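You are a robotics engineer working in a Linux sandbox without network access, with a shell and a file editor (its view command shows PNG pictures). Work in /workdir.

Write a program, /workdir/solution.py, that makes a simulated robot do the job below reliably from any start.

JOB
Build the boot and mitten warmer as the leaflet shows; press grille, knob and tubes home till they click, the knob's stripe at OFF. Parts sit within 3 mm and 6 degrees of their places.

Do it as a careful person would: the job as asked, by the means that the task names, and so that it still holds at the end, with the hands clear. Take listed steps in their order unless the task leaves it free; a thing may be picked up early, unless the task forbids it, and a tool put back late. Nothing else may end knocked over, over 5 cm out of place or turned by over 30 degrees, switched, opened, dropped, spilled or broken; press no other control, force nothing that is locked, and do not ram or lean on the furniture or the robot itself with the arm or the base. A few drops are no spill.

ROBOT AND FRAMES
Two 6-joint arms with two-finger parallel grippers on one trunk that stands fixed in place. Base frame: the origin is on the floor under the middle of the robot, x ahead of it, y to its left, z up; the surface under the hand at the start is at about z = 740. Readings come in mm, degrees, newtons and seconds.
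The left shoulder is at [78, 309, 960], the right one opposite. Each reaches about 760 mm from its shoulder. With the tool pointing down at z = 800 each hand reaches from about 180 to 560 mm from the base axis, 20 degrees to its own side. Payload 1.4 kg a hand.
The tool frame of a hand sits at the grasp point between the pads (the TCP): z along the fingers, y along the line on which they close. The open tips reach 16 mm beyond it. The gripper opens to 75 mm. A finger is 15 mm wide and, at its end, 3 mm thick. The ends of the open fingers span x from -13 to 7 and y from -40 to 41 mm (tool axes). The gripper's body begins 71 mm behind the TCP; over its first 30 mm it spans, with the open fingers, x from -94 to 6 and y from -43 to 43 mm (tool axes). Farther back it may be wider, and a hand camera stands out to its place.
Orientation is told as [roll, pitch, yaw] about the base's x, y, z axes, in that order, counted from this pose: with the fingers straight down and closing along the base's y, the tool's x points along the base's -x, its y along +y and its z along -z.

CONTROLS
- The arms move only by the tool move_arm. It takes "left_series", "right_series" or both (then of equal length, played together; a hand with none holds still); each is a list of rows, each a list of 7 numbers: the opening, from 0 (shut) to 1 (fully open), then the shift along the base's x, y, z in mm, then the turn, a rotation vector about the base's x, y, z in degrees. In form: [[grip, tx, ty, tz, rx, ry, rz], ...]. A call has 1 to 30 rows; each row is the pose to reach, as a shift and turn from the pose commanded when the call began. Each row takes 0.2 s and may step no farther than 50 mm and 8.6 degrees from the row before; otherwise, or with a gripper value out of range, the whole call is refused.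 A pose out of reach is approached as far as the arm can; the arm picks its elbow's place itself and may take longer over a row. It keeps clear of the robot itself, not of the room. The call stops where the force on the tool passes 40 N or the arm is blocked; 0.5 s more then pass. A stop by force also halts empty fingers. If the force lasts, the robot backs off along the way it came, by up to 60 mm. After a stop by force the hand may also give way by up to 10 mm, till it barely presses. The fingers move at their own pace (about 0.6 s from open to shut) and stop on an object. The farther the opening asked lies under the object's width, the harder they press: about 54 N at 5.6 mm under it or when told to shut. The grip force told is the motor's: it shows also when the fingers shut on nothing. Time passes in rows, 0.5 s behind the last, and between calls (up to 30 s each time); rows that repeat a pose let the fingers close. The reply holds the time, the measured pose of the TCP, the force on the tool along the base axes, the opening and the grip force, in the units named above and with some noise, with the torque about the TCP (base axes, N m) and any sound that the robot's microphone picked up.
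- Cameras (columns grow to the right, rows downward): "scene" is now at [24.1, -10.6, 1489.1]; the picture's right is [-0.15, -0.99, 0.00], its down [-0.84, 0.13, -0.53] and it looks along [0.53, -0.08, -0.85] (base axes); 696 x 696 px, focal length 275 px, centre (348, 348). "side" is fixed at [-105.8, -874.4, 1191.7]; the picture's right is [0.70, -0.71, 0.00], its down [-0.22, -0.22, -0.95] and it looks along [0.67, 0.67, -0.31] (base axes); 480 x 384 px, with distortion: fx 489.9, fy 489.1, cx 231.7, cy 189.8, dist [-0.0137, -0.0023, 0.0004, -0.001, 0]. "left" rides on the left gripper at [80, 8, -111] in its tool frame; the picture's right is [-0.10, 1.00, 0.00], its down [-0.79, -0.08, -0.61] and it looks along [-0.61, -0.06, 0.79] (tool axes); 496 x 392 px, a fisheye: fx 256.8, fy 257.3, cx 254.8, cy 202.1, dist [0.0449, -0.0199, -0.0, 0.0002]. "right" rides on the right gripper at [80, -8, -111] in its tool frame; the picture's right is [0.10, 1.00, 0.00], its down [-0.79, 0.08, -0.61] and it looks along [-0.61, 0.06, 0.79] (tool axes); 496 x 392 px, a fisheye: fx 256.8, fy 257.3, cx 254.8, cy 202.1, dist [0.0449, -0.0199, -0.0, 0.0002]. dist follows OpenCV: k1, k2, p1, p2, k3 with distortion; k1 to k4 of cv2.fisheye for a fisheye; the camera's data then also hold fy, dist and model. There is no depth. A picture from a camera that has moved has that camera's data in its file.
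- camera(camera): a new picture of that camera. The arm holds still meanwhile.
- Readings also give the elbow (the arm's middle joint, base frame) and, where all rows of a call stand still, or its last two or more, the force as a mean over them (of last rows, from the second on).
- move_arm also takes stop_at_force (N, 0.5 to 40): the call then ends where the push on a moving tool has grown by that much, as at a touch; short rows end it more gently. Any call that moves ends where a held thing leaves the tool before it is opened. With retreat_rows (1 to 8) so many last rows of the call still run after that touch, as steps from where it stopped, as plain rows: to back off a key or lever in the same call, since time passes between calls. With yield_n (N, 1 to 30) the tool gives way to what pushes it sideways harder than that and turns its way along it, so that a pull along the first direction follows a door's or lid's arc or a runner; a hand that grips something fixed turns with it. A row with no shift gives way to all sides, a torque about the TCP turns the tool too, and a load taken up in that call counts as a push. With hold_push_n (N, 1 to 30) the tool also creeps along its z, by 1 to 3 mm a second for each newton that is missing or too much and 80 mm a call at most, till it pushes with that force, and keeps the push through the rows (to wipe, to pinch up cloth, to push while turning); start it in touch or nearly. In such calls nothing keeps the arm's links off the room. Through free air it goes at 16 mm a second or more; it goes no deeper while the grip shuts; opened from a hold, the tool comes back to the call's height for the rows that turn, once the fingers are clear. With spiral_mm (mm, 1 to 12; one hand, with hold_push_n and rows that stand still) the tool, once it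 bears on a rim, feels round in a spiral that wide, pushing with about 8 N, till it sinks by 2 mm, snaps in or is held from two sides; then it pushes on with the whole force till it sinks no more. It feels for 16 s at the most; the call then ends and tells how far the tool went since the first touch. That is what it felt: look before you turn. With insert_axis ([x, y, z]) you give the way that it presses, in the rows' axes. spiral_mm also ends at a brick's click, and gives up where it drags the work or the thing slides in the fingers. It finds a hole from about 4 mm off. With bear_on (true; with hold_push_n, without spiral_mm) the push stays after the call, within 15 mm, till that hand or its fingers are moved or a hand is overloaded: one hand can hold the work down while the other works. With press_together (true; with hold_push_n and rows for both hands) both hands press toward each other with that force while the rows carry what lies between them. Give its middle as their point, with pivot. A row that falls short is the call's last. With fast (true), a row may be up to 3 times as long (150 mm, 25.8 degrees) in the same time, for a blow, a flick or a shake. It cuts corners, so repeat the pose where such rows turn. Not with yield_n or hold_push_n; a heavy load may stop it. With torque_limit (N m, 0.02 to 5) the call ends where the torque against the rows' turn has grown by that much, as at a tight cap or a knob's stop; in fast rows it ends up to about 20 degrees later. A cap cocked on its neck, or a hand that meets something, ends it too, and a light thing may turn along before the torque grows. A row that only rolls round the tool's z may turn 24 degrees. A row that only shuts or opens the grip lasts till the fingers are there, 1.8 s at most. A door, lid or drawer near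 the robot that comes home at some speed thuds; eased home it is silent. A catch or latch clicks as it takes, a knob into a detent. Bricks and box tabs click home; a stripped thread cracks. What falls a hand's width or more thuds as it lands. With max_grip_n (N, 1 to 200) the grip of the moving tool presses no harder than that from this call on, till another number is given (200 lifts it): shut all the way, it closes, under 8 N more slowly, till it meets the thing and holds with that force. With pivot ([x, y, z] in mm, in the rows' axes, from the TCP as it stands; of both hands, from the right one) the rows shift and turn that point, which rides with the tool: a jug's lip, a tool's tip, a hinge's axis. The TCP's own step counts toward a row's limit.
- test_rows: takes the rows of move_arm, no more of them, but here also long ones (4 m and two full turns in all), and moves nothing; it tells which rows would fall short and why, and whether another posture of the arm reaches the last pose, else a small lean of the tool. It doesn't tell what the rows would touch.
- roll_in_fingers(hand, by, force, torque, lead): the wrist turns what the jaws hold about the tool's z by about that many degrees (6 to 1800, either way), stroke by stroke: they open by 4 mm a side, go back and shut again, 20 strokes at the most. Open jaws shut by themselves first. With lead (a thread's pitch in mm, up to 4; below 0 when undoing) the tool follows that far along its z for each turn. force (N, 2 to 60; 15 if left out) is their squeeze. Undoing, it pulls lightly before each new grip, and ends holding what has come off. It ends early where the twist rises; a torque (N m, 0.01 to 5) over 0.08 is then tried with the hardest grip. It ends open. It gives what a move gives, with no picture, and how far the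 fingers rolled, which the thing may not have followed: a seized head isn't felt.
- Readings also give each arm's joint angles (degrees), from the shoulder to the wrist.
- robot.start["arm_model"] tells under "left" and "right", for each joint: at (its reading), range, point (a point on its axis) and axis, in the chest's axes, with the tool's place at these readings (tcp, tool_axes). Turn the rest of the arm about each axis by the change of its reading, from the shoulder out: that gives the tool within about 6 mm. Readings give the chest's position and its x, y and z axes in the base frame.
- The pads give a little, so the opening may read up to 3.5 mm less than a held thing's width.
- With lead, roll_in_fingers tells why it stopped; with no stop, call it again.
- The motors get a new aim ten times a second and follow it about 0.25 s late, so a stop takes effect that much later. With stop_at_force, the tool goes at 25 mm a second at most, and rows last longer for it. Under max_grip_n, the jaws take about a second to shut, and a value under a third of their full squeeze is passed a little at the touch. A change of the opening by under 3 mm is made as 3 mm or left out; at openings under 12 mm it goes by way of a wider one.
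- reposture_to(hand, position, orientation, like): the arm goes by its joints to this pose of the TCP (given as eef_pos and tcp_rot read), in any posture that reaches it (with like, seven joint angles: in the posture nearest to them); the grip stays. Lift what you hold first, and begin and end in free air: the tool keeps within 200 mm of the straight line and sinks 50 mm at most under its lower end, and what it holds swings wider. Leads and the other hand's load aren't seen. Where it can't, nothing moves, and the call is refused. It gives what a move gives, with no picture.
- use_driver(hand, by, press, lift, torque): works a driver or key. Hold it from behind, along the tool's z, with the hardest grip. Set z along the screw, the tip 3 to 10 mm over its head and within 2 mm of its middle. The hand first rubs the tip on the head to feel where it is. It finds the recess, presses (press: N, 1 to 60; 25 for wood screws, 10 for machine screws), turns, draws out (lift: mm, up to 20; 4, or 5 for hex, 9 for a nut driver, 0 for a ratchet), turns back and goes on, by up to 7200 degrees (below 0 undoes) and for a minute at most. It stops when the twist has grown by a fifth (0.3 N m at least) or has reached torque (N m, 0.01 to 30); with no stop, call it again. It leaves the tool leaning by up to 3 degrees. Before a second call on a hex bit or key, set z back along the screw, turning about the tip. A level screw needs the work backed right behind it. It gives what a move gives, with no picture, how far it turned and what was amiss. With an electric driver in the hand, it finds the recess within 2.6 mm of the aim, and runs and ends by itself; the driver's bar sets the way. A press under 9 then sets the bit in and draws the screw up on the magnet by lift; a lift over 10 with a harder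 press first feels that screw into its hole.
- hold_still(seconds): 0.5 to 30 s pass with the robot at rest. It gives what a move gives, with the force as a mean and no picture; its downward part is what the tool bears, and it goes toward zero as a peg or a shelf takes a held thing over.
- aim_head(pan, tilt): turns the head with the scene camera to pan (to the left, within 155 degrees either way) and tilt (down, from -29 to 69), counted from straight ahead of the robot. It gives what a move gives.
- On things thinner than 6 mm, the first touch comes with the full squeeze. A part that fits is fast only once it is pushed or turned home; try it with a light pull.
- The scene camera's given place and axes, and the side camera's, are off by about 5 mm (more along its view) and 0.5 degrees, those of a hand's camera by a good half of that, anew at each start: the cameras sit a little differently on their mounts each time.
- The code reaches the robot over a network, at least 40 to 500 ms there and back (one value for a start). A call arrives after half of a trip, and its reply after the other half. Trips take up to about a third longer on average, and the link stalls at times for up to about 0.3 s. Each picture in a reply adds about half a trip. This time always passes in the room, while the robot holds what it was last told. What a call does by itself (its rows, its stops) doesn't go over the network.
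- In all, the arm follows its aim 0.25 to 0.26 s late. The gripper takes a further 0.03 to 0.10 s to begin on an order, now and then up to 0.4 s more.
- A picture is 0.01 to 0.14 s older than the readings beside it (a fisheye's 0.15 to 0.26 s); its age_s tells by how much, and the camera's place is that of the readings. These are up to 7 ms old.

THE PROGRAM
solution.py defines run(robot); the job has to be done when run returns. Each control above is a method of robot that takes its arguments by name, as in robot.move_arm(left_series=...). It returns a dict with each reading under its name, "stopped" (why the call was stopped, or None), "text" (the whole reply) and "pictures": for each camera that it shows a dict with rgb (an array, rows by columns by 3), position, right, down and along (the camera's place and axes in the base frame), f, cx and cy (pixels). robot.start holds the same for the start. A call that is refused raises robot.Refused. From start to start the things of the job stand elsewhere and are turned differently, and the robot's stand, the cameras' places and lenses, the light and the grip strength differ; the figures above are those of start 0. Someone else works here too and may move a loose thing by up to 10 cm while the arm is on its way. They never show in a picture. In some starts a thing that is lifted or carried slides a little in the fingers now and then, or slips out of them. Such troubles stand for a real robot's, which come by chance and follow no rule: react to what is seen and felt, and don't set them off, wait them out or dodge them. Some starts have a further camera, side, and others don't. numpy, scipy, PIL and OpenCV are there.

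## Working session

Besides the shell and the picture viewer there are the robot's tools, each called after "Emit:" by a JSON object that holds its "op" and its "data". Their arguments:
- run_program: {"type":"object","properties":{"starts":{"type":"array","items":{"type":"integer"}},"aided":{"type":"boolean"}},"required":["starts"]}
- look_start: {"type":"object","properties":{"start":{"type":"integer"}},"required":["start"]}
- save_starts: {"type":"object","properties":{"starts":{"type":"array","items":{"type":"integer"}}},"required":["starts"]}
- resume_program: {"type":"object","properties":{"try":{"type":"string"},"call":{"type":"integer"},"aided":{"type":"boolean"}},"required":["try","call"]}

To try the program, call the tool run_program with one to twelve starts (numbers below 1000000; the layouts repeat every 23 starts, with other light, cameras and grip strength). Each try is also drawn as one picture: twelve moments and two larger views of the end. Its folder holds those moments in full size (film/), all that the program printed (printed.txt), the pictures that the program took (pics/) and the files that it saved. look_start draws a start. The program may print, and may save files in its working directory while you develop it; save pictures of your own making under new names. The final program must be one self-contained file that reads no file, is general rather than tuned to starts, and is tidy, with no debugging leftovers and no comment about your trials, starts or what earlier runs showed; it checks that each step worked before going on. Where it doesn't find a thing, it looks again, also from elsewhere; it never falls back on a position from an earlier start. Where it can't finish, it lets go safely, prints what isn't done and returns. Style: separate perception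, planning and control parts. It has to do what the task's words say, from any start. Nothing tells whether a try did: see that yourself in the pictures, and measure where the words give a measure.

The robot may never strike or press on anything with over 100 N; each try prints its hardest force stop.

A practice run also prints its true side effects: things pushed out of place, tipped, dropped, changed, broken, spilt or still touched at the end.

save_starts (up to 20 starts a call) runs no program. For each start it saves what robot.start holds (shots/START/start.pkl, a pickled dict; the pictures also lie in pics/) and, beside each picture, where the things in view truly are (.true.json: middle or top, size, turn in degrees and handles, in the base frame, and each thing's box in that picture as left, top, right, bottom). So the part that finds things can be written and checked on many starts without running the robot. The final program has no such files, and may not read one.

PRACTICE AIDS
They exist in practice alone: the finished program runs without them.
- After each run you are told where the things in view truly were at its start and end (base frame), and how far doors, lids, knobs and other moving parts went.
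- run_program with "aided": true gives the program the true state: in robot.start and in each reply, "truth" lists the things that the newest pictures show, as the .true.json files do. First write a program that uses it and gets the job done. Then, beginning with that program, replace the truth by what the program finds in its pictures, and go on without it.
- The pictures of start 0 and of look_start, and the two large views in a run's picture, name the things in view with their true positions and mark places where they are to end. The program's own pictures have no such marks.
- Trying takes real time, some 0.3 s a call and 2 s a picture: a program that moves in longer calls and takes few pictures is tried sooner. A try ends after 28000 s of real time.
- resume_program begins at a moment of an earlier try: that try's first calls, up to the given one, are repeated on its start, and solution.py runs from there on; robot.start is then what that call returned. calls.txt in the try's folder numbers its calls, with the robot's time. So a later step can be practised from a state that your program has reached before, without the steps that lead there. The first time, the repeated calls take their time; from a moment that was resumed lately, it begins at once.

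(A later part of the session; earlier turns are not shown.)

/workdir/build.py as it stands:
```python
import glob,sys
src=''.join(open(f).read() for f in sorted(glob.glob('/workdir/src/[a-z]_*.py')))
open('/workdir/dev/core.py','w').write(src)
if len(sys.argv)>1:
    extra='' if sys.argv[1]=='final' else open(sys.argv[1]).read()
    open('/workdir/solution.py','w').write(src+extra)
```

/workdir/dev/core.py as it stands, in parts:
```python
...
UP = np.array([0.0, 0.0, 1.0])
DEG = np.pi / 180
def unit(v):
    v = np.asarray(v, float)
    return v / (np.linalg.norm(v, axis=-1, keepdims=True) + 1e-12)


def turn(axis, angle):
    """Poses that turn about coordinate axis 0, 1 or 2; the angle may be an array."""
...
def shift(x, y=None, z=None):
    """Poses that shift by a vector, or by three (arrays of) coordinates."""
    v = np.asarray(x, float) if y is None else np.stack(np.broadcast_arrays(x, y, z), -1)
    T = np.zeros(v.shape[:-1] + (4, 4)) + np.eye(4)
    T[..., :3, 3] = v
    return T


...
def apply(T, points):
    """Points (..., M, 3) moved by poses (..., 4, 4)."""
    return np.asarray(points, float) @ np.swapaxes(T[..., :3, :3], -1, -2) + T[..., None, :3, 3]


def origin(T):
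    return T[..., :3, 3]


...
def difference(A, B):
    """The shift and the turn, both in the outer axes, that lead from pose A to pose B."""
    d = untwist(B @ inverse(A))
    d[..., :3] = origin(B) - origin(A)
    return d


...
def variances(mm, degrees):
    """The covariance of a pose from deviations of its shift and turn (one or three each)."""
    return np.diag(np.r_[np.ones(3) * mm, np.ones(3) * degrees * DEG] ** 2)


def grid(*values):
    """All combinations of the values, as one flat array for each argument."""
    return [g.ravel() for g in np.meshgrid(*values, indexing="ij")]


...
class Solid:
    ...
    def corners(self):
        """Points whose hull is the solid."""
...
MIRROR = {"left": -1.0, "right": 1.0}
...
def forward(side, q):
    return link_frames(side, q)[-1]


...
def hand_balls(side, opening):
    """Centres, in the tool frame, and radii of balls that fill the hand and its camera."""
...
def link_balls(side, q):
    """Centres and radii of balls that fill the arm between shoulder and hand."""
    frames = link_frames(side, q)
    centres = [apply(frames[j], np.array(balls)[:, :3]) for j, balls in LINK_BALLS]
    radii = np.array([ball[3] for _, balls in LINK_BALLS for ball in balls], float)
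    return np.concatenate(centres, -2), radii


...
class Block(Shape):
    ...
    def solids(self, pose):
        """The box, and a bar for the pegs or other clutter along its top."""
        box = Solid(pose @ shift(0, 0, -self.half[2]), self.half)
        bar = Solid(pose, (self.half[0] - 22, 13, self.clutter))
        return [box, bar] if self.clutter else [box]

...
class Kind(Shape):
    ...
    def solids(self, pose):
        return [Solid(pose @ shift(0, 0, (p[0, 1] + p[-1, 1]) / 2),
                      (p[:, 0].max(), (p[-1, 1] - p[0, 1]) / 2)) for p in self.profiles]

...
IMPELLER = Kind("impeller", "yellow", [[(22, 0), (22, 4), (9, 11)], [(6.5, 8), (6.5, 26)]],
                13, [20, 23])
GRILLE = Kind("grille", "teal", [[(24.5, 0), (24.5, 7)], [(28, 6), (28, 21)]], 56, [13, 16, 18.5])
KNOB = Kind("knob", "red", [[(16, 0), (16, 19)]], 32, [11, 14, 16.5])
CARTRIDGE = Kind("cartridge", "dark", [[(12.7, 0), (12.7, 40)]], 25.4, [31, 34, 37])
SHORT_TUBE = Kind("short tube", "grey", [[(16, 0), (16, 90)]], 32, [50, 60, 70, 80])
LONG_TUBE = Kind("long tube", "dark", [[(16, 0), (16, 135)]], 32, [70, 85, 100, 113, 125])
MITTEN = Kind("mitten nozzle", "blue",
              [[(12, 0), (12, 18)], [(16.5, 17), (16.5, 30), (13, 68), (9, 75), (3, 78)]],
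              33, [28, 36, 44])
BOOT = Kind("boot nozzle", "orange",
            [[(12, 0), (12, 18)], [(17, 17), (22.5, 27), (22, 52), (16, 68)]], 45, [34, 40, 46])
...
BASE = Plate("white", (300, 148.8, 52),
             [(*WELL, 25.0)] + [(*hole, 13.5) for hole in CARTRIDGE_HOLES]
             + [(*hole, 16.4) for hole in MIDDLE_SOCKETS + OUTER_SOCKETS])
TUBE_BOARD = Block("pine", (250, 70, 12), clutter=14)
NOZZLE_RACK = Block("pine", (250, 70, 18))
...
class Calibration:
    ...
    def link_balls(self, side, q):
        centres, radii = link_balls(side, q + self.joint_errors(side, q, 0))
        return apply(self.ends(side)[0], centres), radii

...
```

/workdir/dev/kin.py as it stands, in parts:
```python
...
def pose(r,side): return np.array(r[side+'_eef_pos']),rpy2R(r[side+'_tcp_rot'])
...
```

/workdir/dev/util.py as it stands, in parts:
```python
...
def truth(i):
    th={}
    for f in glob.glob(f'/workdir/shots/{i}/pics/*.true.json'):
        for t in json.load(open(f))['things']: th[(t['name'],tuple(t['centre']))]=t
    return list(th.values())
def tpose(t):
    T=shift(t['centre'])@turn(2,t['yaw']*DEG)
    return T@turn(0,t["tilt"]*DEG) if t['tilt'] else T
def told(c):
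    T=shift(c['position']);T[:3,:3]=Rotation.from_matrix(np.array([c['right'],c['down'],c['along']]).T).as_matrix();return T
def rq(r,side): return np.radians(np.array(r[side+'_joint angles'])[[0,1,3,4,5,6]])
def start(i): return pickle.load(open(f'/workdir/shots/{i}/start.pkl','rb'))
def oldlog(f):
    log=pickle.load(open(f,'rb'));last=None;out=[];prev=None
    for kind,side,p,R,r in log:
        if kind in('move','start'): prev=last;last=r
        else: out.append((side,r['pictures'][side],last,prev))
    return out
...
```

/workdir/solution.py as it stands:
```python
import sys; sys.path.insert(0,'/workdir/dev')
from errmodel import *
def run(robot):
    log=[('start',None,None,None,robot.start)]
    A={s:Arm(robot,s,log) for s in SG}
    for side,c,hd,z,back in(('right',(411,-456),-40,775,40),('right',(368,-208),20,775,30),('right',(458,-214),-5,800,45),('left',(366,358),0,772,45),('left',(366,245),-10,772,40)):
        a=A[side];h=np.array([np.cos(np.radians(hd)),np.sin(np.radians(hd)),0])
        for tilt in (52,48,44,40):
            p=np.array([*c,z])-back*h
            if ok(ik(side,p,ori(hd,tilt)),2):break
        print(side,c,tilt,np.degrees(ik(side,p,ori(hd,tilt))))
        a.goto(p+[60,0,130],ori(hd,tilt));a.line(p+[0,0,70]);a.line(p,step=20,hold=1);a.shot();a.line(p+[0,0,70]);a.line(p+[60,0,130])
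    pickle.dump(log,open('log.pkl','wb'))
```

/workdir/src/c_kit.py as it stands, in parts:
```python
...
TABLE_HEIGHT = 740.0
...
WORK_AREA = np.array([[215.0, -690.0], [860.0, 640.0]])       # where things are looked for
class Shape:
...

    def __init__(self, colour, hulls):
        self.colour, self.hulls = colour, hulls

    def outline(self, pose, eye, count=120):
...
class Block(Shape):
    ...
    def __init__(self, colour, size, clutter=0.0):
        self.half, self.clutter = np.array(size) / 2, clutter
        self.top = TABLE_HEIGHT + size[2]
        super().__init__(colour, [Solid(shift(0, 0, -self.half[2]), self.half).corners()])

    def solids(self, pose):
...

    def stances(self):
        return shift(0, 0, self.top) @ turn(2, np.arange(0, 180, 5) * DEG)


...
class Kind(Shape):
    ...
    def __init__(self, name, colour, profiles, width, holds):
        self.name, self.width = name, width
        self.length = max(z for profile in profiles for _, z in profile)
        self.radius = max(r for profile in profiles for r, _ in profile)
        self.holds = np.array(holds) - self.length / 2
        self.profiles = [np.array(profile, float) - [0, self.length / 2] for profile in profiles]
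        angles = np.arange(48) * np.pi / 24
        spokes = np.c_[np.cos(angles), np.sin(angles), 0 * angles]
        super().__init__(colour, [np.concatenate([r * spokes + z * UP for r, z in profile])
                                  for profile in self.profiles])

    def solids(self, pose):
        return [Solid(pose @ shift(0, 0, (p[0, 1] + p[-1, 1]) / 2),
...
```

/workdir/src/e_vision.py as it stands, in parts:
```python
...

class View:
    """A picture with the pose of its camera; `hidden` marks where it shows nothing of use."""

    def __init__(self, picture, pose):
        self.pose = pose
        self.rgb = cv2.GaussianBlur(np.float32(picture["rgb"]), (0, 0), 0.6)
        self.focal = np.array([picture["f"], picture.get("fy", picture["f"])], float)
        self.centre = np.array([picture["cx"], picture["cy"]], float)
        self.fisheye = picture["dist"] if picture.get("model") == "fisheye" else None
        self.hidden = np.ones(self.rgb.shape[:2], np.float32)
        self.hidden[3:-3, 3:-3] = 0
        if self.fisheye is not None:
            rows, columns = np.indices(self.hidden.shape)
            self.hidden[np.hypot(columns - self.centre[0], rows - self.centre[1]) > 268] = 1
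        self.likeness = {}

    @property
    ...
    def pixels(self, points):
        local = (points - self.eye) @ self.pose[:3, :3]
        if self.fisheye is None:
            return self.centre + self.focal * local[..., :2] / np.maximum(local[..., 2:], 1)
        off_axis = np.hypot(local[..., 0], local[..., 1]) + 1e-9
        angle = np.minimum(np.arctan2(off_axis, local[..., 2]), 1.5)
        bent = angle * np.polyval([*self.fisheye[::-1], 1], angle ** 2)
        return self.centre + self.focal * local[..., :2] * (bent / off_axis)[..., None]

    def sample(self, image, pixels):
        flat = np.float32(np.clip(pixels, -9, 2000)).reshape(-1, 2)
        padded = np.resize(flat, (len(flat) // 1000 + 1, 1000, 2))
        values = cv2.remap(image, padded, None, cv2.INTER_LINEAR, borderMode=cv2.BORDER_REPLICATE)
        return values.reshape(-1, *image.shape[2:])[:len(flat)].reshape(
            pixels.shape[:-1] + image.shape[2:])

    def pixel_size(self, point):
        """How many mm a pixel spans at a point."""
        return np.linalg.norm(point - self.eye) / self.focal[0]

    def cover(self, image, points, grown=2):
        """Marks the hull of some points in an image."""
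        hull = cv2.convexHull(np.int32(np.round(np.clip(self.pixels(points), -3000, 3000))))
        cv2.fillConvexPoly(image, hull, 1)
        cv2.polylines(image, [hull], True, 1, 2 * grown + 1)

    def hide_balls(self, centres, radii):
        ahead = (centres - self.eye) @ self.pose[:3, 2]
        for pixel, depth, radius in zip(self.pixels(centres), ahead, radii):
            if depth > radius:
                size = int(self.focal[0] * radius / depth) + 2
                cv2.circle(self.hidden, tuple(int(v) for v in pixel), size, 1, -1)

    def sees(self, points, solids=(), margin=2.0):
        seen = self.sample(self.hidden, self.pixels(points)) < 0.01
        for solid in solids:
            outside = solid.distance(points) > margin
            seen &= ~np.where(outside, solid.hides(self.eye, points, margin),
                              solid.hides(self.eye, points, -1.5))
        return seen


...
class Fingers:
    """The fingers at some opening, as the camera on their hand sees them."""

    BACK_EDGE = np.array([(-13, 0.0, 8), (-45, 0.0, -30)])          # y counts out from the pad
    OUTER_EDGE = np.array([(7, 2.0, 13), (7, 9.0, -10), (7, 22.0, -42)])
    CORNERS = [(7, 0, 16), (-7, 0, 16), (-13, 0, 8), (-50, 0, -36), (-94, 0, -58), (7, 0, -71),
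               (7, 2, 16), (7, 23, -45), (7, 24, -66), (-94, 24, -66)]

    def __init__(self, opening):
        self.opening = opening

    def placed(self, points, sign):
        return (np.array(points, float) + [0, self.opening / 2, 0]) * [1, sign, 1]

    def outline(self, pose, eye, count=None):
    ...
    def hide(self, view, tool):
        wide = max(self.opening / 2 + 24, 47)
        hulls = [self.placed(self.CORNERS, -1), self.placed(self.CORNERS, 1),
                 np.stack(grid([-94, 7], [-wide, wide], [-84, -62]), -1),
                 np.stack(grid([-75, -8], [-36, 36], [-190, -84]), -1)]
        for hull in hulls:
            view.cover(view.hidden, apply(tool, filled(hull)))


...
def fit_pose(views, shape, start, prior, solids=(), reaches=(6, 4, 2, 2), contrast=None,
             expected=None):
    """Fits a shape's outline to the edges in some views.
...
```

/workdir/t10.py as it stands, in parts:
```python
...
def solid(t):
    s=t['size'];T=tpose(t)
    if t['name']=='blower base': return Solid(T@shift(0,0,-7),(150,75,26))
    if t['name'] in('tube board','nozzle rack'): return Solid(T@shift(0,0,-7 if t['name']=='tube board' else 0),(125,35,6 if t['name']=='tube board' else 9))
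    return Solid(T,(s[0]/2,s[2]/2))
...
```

View /workdir/view/a.png

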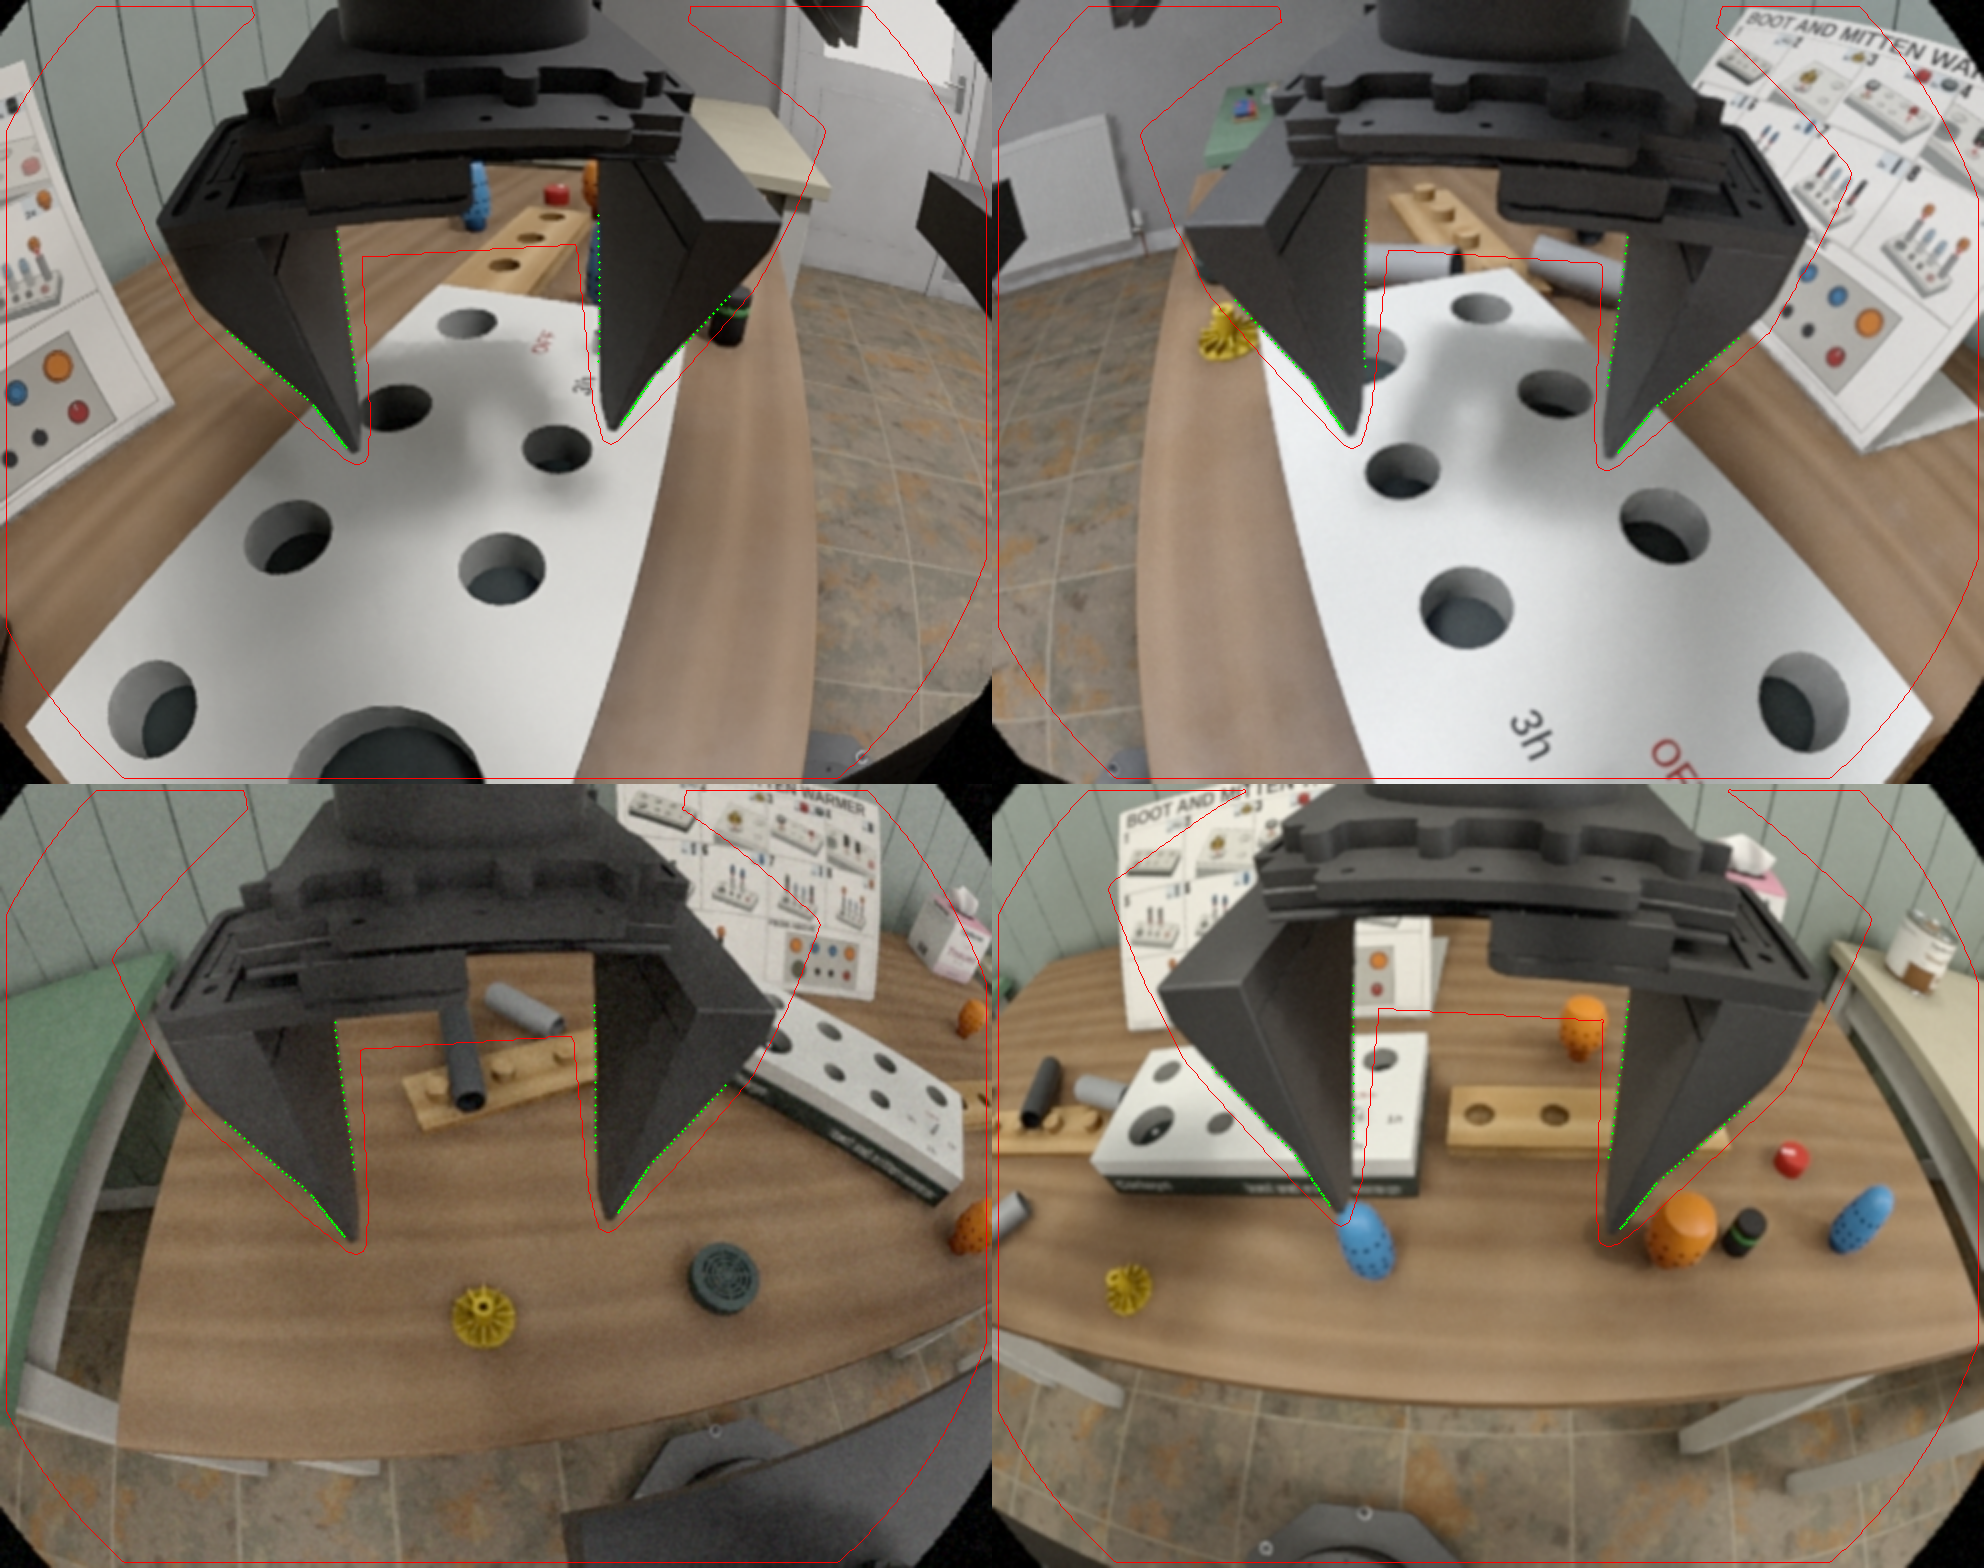

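```bash
cd /workdir; python - <<'E'
s=open('src/e_vision.py').read()
a=s.index('    BACK_EDGE =');b=s.index('    def __init__(self, opening)')
s=s[:a]+'''    BACK_EDGE = np.array([(-13, 0.0, 8), (-45, 1.75, -30)])         # y counts out from the pad
    OUTER_EDGE = np.array([(5.6, 3.3, 13), (5.9, 7.5, -11.7), (6.3, 19.7, -42)])
    CORNERS = [(6, 0.3, 15.5), (-7, 0, 15.5), (-13, 0, 8), (-50, 2, -36), (-94, 4, -58),
               (6, 4, -68), (6, 2.5, 15.5), (6, 22, -47), (6, 23, -68), (-94, 23, -68)]

'''+s[b:]
s=s.replace('''        wide = max(self.opening / 2 + 24, 47)
        hulls = [self.placed(self.CORNERS, -1), self.placed(self.CORNERS, 1),
                 np.stack(grid([-94, 7], [-wide, wide], [-84, -62]), -1),
                 np.stack(grid([-75, -8], [-36, 36], [-190, -84]), -1)]''','''        hulls = [self.placed(self.CORNERS, -1), self.placed(self.CORNERS, 1),
                 np.stack(grid([-94, 6], [-45, 45], [-78, -64]), -1),
                 np.stack(grid([-75, -8], [-36, 36], [-190, -78]), -1)]''')
open('src/e_vision.py','w').write(s)
E
python build.py
cat >> dev/util.py <<'E'
SH={'fan impeller':IMPELLER,'fan grille':GRILLE,'timer knob':KNOB,'charcoal cartridge':CARTRIDGE,'short air tube':SHORT_TUBE,'long air tube':LONG_TUBE,'mitten nozzle':MITTEN,'boot nozzle':BOOT,'blower base':BASE,'tube board':TUBE_BOARD,'nozzle rack':NOZZLE_RACK}
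def tshape(t):
    s=SH[t['name']];T=tpose(t)
    if isinstance(s,Block): T[2,3]=s.top
    return s,T
E
cat > /tmp/c.py <<'E'
import sys; sys.path.insert(0,'/workdir/dev')
from util import *
S={}
def collect(v,th,tag):
    things=[tshape(t) for t in th]
    X,Y=grid(np.arange(280,720,15),np.arange(-450,450,15));P=np.c_[X,Y,0*X+740]
    sol=[o for s,T in things for o in s.solids(T)]
    ok=v.sees(P,sol,10)
    if ok.sum()<100: return
    c=v.sample(v.rgb,v.pixels(P[ok]));tab=np.median(c,0);g=np.array([125,97,71])/tab
    S.setdefault('table',[]).append(c*g)
    for s,T in things:
        P,D=s.outline(T,v.eye);out=unit(np.cross(P-v.eye,D))
        if s is BASE: out=np.cross(D,UP)
        m=max(1.5*v.pixel_size(origin(T)),4 if tag!='scene' else 3)
        Q=np.concatenate([P-m*out]+([] if s is BASE else [(P+origin(T))/2]))
        ok=v.sees(Q,[o for s2,T2 in things if T2 is not T for o in s2.solids(T2)],3)
        if ok.sum()>20:
            c=v.sample(v.rgb,v.pixels(Q[ok]))*g
            S.setdefault(getattr(s,'name',s.colour),[]).append(c)
for i in range(23):
    s=start(i);th=truth(i);c=s['pictures']['scene'];v=View(c,told(c))
    for side in MIRROR:
        q=rq(s,side);cc,r=link_balls(side,q);v.hide_balls(cc,r+20);cc,r=hand_balls(side,75);v.hide_balls(apply(forward(side,q),cc),r+15)
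    B=[tshape(t)[1] for t in th if t['name']=='blower base'][0]
    f=fit_pose([v],BASE,B,variances(8,.5),contrast=np.ones(3))
    print(i,round(f.support,2),round(f.visible,2),difference(B,f.pose)*[1,1,1,57,57,57])
    if f.support<.6 or f.visible<.3: continue
    v.pose=shift(origin(B)-origin(f.pose))@v.pose
    collect(v,th,'scene')
def feat(c):
    L=np.log(c+12);return np.stack([L.mean(-1),L[...,0]-L[...,1],L[...,2]-L[...,1]],-1)
import matplotlib;matplotlib.use('Agg')
import matplotlib.pyplot as plt
fig,ax=plt.subplots(1,2,figsize=(20,10))
for k,l in S.items():
    c=np.concatenate(l);F=feat(c);print(k,len(l),np.median(c,0),'p10/50/90',*np.percentile(F,[10,50,90],axis=0).T)
    F=F[np.random.choice(len(F),600)];ax[0].scatter(F[:,1],F[:,2],s=5,label=k);ax[1].scatter(F[:,1]-F[:,2],F[:,0],s=5)
ax[0].legend();plt.tight_layout();plt.savefig('view/a.png',dpi=80)
E
python /tmp/c.py
```

```text
0 1.0 0.66 [ 7.9   3.26 -1.22  0.05  0.23 -0.08]
1 0.98 0.63 [ 9.5  -2.06  4.17 -0.18 -0.31  0.07]
2 1.0 1.0 [-2.46 -7.22  0.03 -0.09  0.55  0.58]
3 0.82 1.0 [ 2.98  4.91  1.15 -0.31  0.17 -0.15]
4 1.0 1.0 [2.45 6.87 5.75 0.   0.07 0.13]
5 1.0 0.39 [ 8.37 -0.89  5.57  0.04 -0.18  0.21]
6 1.0 1.0 [ 8.28  6.81 -4.12 -0.15 -0.1   0.36]
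7 1.0 0.96 [ 7.01 11.65 -3.5   0.03  0.06  0.36]
8 1.0 1.0 [ 3.13  4.78 -1.14  0.08 -0.25  0.  ]
9 1.0 1.0 [ 4.95  0.69 -2.66 -0.07 -0.18  0.15]
10 1.0 1.0 [-2.23  6.64  3.89  0.05  0.06  0.04]
11 1.0 1.0 [ 5.16 -6.7   7.01 -0.3  -0.45  0.55]
12 0.98 1.0 [-0.08  4.6  -3.42  0.38  0.35 -0.09]
13 0.98 0.67 [ 5.92 -4.9   1.47 -0.13 -0.06  0.31]
14 1.0 1.0 [13.3  -0.64 -4.16 -0.11 -0.3  -0.31]
15 1.0 1.0 [-4.84 -0.92 -1.75 -0.15  0.14  0.24]
16 1.0 1.0 [10.51  3.67 -3.29 -0.14  0.37  0.14]
17 1.0 1.0 [13.15 14.68 -7.12  0.27  0.16  0.49]
18 1.0 0.89 [ 3.13 -2.24  0.85 -0.16  0.06 -0.08]
19 1.0 0.58 [ 4.48  5.39  1.24  0.12 -0.21 -0.26]
20 1.0 1.0 [ 2.67  2.    0.65 -0.17 -0.22 -0.08]
21 1.0 1.0 [-2.93 -3.51  1.07  0.36 -0.03 -0.43]
22 0.9 1.0 [ 0.02  0.78  3.82  0.69  0.56 -0.1 ]Traceback (most recent call last):
  File "/tmp/c.py", line 33, in <module>
    import matplotlib;matplotlib.use('Agg')
    ^^^^^^^^^^^^^^^^^
ModuleNotFoundError: No module named 'matplotlib'
```

```bash
cd /workdir; python - <<'E'
s=open('/tmp/c.py').read()
s=s[:s.index('import matplotlib')].replace("    print(i,round(f.support","    0 and print(i,round(f.support")+'''
im=np.full((800,1800,3),255,np.uint8)
for k,l in S.items():
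    c=np.concatenate(l);F=feat(c);print(k,len(l),np.median(c,0),'p10/50/90',*np.percentile(F,[10,50,90],axis=0).T)
    col=tuple(int(x) for x in np.clip(np.median(c,0)[::-1]*(.7 if k=='white' else 1.1),0,255))
    for f in F[np.random.choice(len(F),500)]:
        cv2.circle(im,(int(330+f[1]*330),int(300-f[2]*330)),2,col,-1);cv2.circle(im,(int(1250+(f[1]-f[2])*250),int(800-(f[0]-2.7)*260)),2,col,-1)
cv2.imwrite('view/a.png',im)
'''
open('/tmp/c.py','w').write(s)
E
python /tmp/c.py
```

```text
table 23 [125.  97.  71.] p10/50/90 [4.31 4.68 4.83] [0.18 0.22 0.26] [-0.31 -0.26 -0.21]
white 23 [219.74 223.52 228.85] p10/50/90 [5.4  5.46 5.55] [-0.04 -0.02  0.01] [-0.01  0.03  0.05]
impeller 22 [150.77 120.63  28.05] p10/50/90 [4.24 4.55 4.88] [0.16 0.2  0.25] [-1.61 -1.18 -0.85]
cartridge 40 [37.75 38.22 31.81] p10/50/90 [3.43 3.88 4.21] [-0.33  0.02  0.2 ] [-0.46 -0.21  0.01]
mitten nozzle 40 [ 50.46 100.99 151.84] p10/50/90 [4.34 4.65 4.94] [-0.7  -0.58 -0.36] [0.3  0.37 0.44]
long tube 36 [54.11 53.82 54.24] p10/50/90 [3.87 4.19 4.42] [-0.04 -0.    0.13] [-0.11  0.02  0.07]
short tube 35 [133.74 135.5  141.06] p10/50/90 [4.75 5.   5.14] [-0.05 -0.01  0.05] [-0.03  0.04  0.08]
grille 21 [45.74 53.43 51.36] p10/50/90 [3.84 4.13 4.33] [-0.19 -0.12  0.01] [-0.11 -0.03  0.01]
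knob 20 [159.6   49.46  42.09] p10/50/90 [3.79 4.43 4.73] [0.6  1.09 1.35] [-0.34 -0.14 -0.04]
pine 35 [170.42 135.27  91.  ] p10/50/90 [4.57 4.94 5.06] [0.18 0.21 0.27] [-0.45 -0.36 -0.31]
boot nozzle 35 [184.25 103.71  30.16] p10/50/90 [4.21 4.59 4.85] [0.47 0.54 0.63] [-1.2  -0.95 -0.7 ]
```

View /workdir/view/a.png

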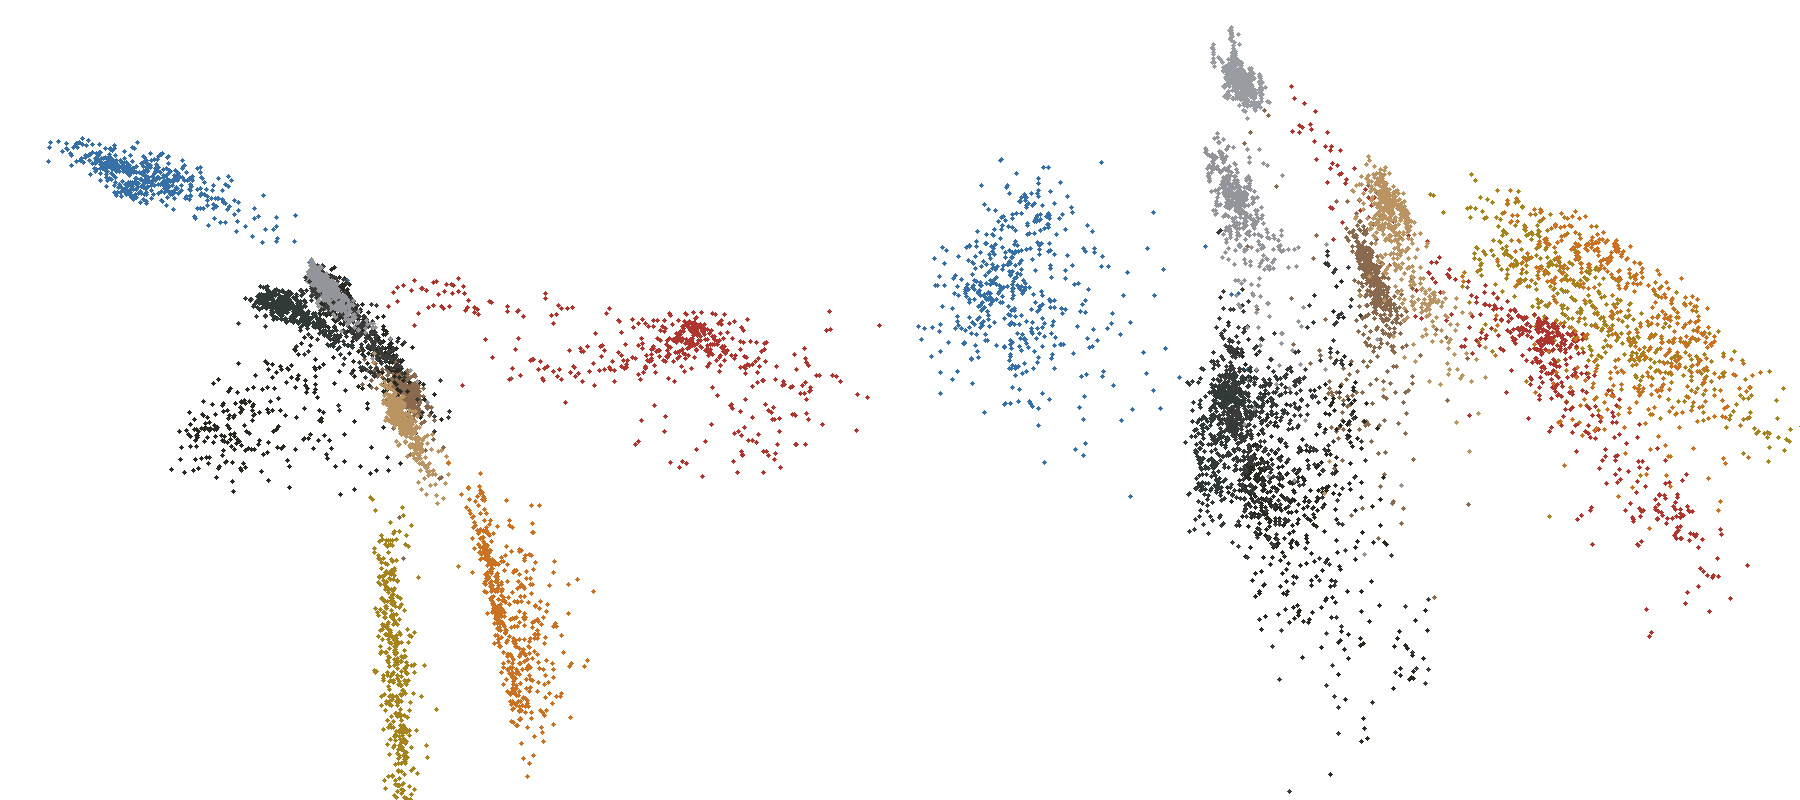

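```bash
cd /workdir; python - <<'E'
s=open('src/e_vision.py').read()
s=s.replace('''class View:
    """A picture with''','''TABLE_RGB = np.array([125.0, 97.0, 71.0])
COLOURS = {     # ranges of log lightness, log red/green and log blue/green, balanced on the table
    "white": [((5.0, 9), (-0.13, 0.12), (-0.13, 0.18))],
    "grey": [((4.47, 5.4), (-0.12, 0.11), (-0.12, 0.18))],
    "dark": [((0, 4.5), (-0.25, 0.12), (-0.15, 0.18)), ((0, 3.85), (-1, 0.3), (-1, 0.2)),
             ((0, 4.9), (-2, -0.1), (-2, -0.12))],
    "teal": [((0, 4.7), (-0.35, -0.045), (-0.2, 0.1))],
    "blue": [((0, 9), (-3, -0.22), (0.16, 3))],
    "red": [((0, 9), (0.45, 4), (-0.5, 0.2))],
    "orange": [((0, 9), (0.36, 0.9), (-4, -0.55))],
    "yellow": [((0, 9), (0.0, 0.34), (-4, -0.62))],
    "pine": [((4.72, 9), (0.1, 0.32), (-0.6, -0.3))],
    "table": [((4.1, 5.0), (0.13, 0.34), (-0.4, -0.15))],
}


class View:
    """A picture with''')
s=s.replace('''        self.likeness = {}
''','''        if self.fisheye is None:
            self.centre -= 0.5
        self.tones, self.likenesses = None, {}
''')
s=s.replace('''    def sees(self, points, solids=(), margin=2.0):''','''    def table_colour(self, solids):
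        """The colour of the bare table, or None if too little of it is in view."""
        points = np.stack(grid(np.arange(300, 720, 12), np.arange(-480, 480, 12), TABLE_HEIGHT), -1)
        colours = self.sample(self.rgb, self.pixels(points[self.sees(points, solids, 10)]))
        red, green, blue = colours.T
        colours = colours[(red > 1.1 * green) & (green > 1.1 * blue)]
        return np.median(colours, 0) if len(colours) > 150 else None

    def balance(self, table_colour):
        logs = np.log(self.rgb * np.float32(TABLE_RGB / table_colour) + 12)
        self.tones = (logs.mean(-1), logs[..., 0] - logs[..., 1], logs[..., 2] - logs[..., 1])

    def likeness(self, colour):
        """An image of how well, from 0 to 1, each pixel matches a colour."""
        if colour not in self.likenesses:
            matches = [np.min([np.minimum(tone - low, high - tone) / blur for tone, (low, high), blur
                               in zip(self.tones, ranges, (0.25, 0.08, 0.08))], 0)
                       for ranges in COLOURS[colour]]
            self.likenesses[colour] = np.float32(np.clip(0.5 + np.max(matches, 0), 0, 1))
        return self.likenesses[colour]

    def sees(self, points, solids=(), margin=2.0):''')
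s+='''

def match(view, shape, stance, shifts, blocked, slack):
    """How well a shape's colour fills its outline and ends there, for several shifts of a pose.

    Returns scores, of which 1 is the best, and the shares of the outline that are in view.
    """
    points, directions = shape.outline(stance, view.eye, 40)
    band = slack + view.pixel_size(origin(stance))
    outwards = band * shape.outwards(points, directions, view.eye)
    probes = np.concatenate([points + outwards, points - outwards, shape.core(stance, points)])
    pixels = view.pixels(probes + shifts[:, None])
    like, free = view.sample(view.likeness(shape.colour), pixels), 1 - view.sample(blocked, pixels)
    n = len(points)
    outside = (like * free)[:, :n].sum(1) / (free[:, :n].sum(1) + 0.05 * n)
    inside = (like * free)[:, n:].sum(1) / (free[:, n:].sum(1) + 0.05 * n)
    return inside - outside, np.minimum(free[:, :n].mean(1), free[:, n:].mean(1))


def search(view, shape, stances, area, blocked, step):
    """The best score and pose of a shape over an area, in any of some stances at the origin."""
    spots = np.stack(grid(*(np.arange(a, b + 1, step) for a, b in area.T), 0), -1)
    seeds = view.pixels(spots[:, None] + origin(stances[0]) + shape.seeds)
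    coloured = view.sample(view.likeness(shape.colour) * (1 - blocked), seeds)
    spots = spots[coloured.mean(1) > 0.3]
    cells = np.unique(np.round(spots / 120), axis=0, return_inverse=True)[1].ravel()
    best = (0.0, None)
    for cell, stance in itertools.product(np.unique(cells), stances):
        here = spots[cells == cell]
        middle = here.mean(0)
        scores, shown = match(view, shape, shift(middle) @ stance, here - middle, blocked, step / 2)
        scores = scores * np.clip(shown / 0.6, 0, 1)
        if scores.max() > best[0]:
            best = (scores.max(), shift(here[scores.argmax()]) @ stance)
    return best
'''
open('src/e_vision.py','w').write(s)
s=open('src/c_kit.py').read()
s=s.replace('''    def __init__(self, colour, hulls):
        self.colour, self.hulls = colour, hulls
''','''    def __init__(self, colour, hulls, seeds):
        self.colour, self.hulls = colour, hulls
        self.seeds = np.stack(grid([-seeds, 0, seeds], [-seeds, 0, seeds], 0), -1)

    def outwards(self, points, directions, eye):
        return unit(np.cross(points - eye, directions))

    def core(self, pose, outline):
        """Points that are seen well within the outline."""
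        return (outline[::2] + origin(pose)) / 2
''')
s=s.replace("self.half).corners()])\n","self.half).corners()], 20)\n")
s=s.replace('''    def stances(self):
        return shift(0, 0, self.top) @ turn(2, np.arange(0, 360, 4) * DEG)''','''    def outwards(self, points, directions, eye):
        return np.cross(directions, UP)

    def core(self, pose, outline):
        return apply(pose, np.c_[np.arange(-140, 141, 20), np.full(15, 5), np.zeros(15)])

    def stances(self):
        return shift(0, 0, self.top) @ turn(2, np.arange(0, 360, 5) * DEG)''')
s=s.replace("for profile in self.profiles])\n\n    def solids","for profile in self.profiles], 5)\n\n    def solids")
open('src/c_kit.py','w').write(s)
E
python build.py
cat > /tmp/lf.py <<'E'
import sys; sys.path.insert(0,'/workdir/dev')
from util import *
from scipy.optimize import least_squares
for i in range(23):
    s=start(i);th=truth(i);c=s['pictures']['scene'];v=View(c,told(c))
    for side in MIRROR:
        q=rq(s,side);cc,r=link_balls(side,q);v.hide_balls(cc,r+20);cc,r=hand_balls(side,75);v.hide_balls(apply(forward(side,q),cc),r+15)
    v.balance(v.table_colour([]))
    t=time.time();sc,T=search(v,BASE,BASE.stances(),WORK_AREA,v.hidden,8);B=[tshape(t)[1] for t in th if t['name']=='blower base'][0]
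    f=fit_pose([v],BASE,T,variances((10,10,.1),np.array([.01,.01,5])),contrast=np.ones(3),reaches=(4,3,2,2))
    print(i,round(sc,2),round(time.time()-t,1),round(f.support,2),difference(B,f.pose)*[1,1,1,57,57,57])
    m=(v.likeness('white')>.4).astype(np.uint8);blk=v.hidden.copy();v.cover(blk,BASE.solids(f.pose)[0].corners());m[blk>0]=0
    m=cv2.morphologyEx(m,cv2.MORPH_CLOSE,np.ones((3,3)))
    n,lab,st,ce=cv2.connectedComponentsWithStats(m);u=v.pixels(np.array([820,50,850.]));k=min([k for k in range(1,n) if st[k,4]>1500],key=lambda k:np.linalg.norm(ce[k]-u))
    h=cv2.convexHull(np.argwhere(lab==k)[:,::-1].astype(np.int32));a=cv2.approxPolyDP(h,5,True)[:,0]
    if len(a)!=4 or i not in(0,2,4,7,8,9,10,11,13,15,16,21): continue
    a=a[np.argsort(-a[:,1])];a=np.r_[a[:2][np.argsort(a[:2,0])],a[2:][np.argsort(a[2:,0])]]
    def P(x): return apply(shift(x[0],x[1],741)@turn(2,x[2]*DEG)@turn(1,x[3]*DEG),[(0,x[4]/2,0),(0,-x[4]/2,0),(0,x[4]/2,x[5]),(0,-x[4]/2,x[5])])
    o=least_squares(lambda x:(v.pixels(P(x))-a).ravel(),[750,50,0,20,430,300]);print('   leaflet',o.x,abs(o.fun).max().round(1))
E
python /tmp/lf.py
```

```text
0 0.75 1.8 0.99 [ 4.81  1.84 -0.01 -0.    0.   -0.17]
1 0.74 1.3 0.99 [10.37 -3.16  0.01 -0.   -0.    0.17]
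2 0.8 2.1 0.99 [-3.92 -8.78 -0.02  0.    0.    0.52]
3 0.89 2.0 0.84 [ 2.45  3.16 -0.02 -0.    0.    0.13]
4 0.93 2.4 1.0 [ 4.53  5.68  0.03  0.   -0.    0.1 ]
5 0.51 0.7 0.99 [10.7  -2.85  0.01 -0.   -0.    0.34]
6 0.85 1.7 1.0 [ 3.87  5.81 -0.03  0.    0.    0.45]
7 0.89 2.1 0.98 [ 4.26 10.   -0.03 -0.    0.    0.37]
8 0.82 2.4 1.0 [ 0.98  3.11 -0.01 -0.   -0.   -0.03]
   leaflet [688.64 189.05   5.08  30.36 420.98 302.27] 0.2
9 0.77 2.1 1.0 [ 0.93 -0.44 -0.02  0.    0.    0.2 ]
10 0.87 2.4 1.0 [-1.58  5.27  0.01  0.   -0.   -0.  ]
11 0.76 1.4 0.99 [ 9.5  -8.22  0.03 -0.   -0.    0.85]
12 0.79 1.7 0.93 [-4.76  3.6  -0.03  0.    0.   -0.43]
13 0.83 1.3 1.0 [ 5.11 -6.43 -0.   -0.   -0.    0.41]
14 0.75 1.7 0.99 [ 8.64 -2.34 -0.03 -0.    0.   -0.24]
15 0.84 2.0 1.0 [-7.5  -2.33 -0.03 -0.    0.    0.36]
   leaflet [741.65 -51.55  -3.69  30.83 418.49 301.08] 0.2
16 0.9 1.9 0.99 [ 6.41  2.58 -0.03  0.    0.    0.15]
17 0.79 2.4 0.96 [ 6.29 12.04 -0.05 -0.    0.    0.34]
18 0.86 1.9 1.0 [ 2.29 -3.78 -0.   -0.    0.   -0.11]
19 0.82 0.8 0.99 [ 3.18  4.32  0.    0.   -0.   -0.4 ]
20 0.84 2.2 1.0 [ 1.84  0.64 -0.   -0.   -0.    0.01]
21 0.84 2.1 1.0 [-3.58 -4.53  0.    0.   -0.   -0.64]
22 0.94 1.7 0.88 [ 0.91  0.44 -0.01  0.    0.   -0.47]
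```

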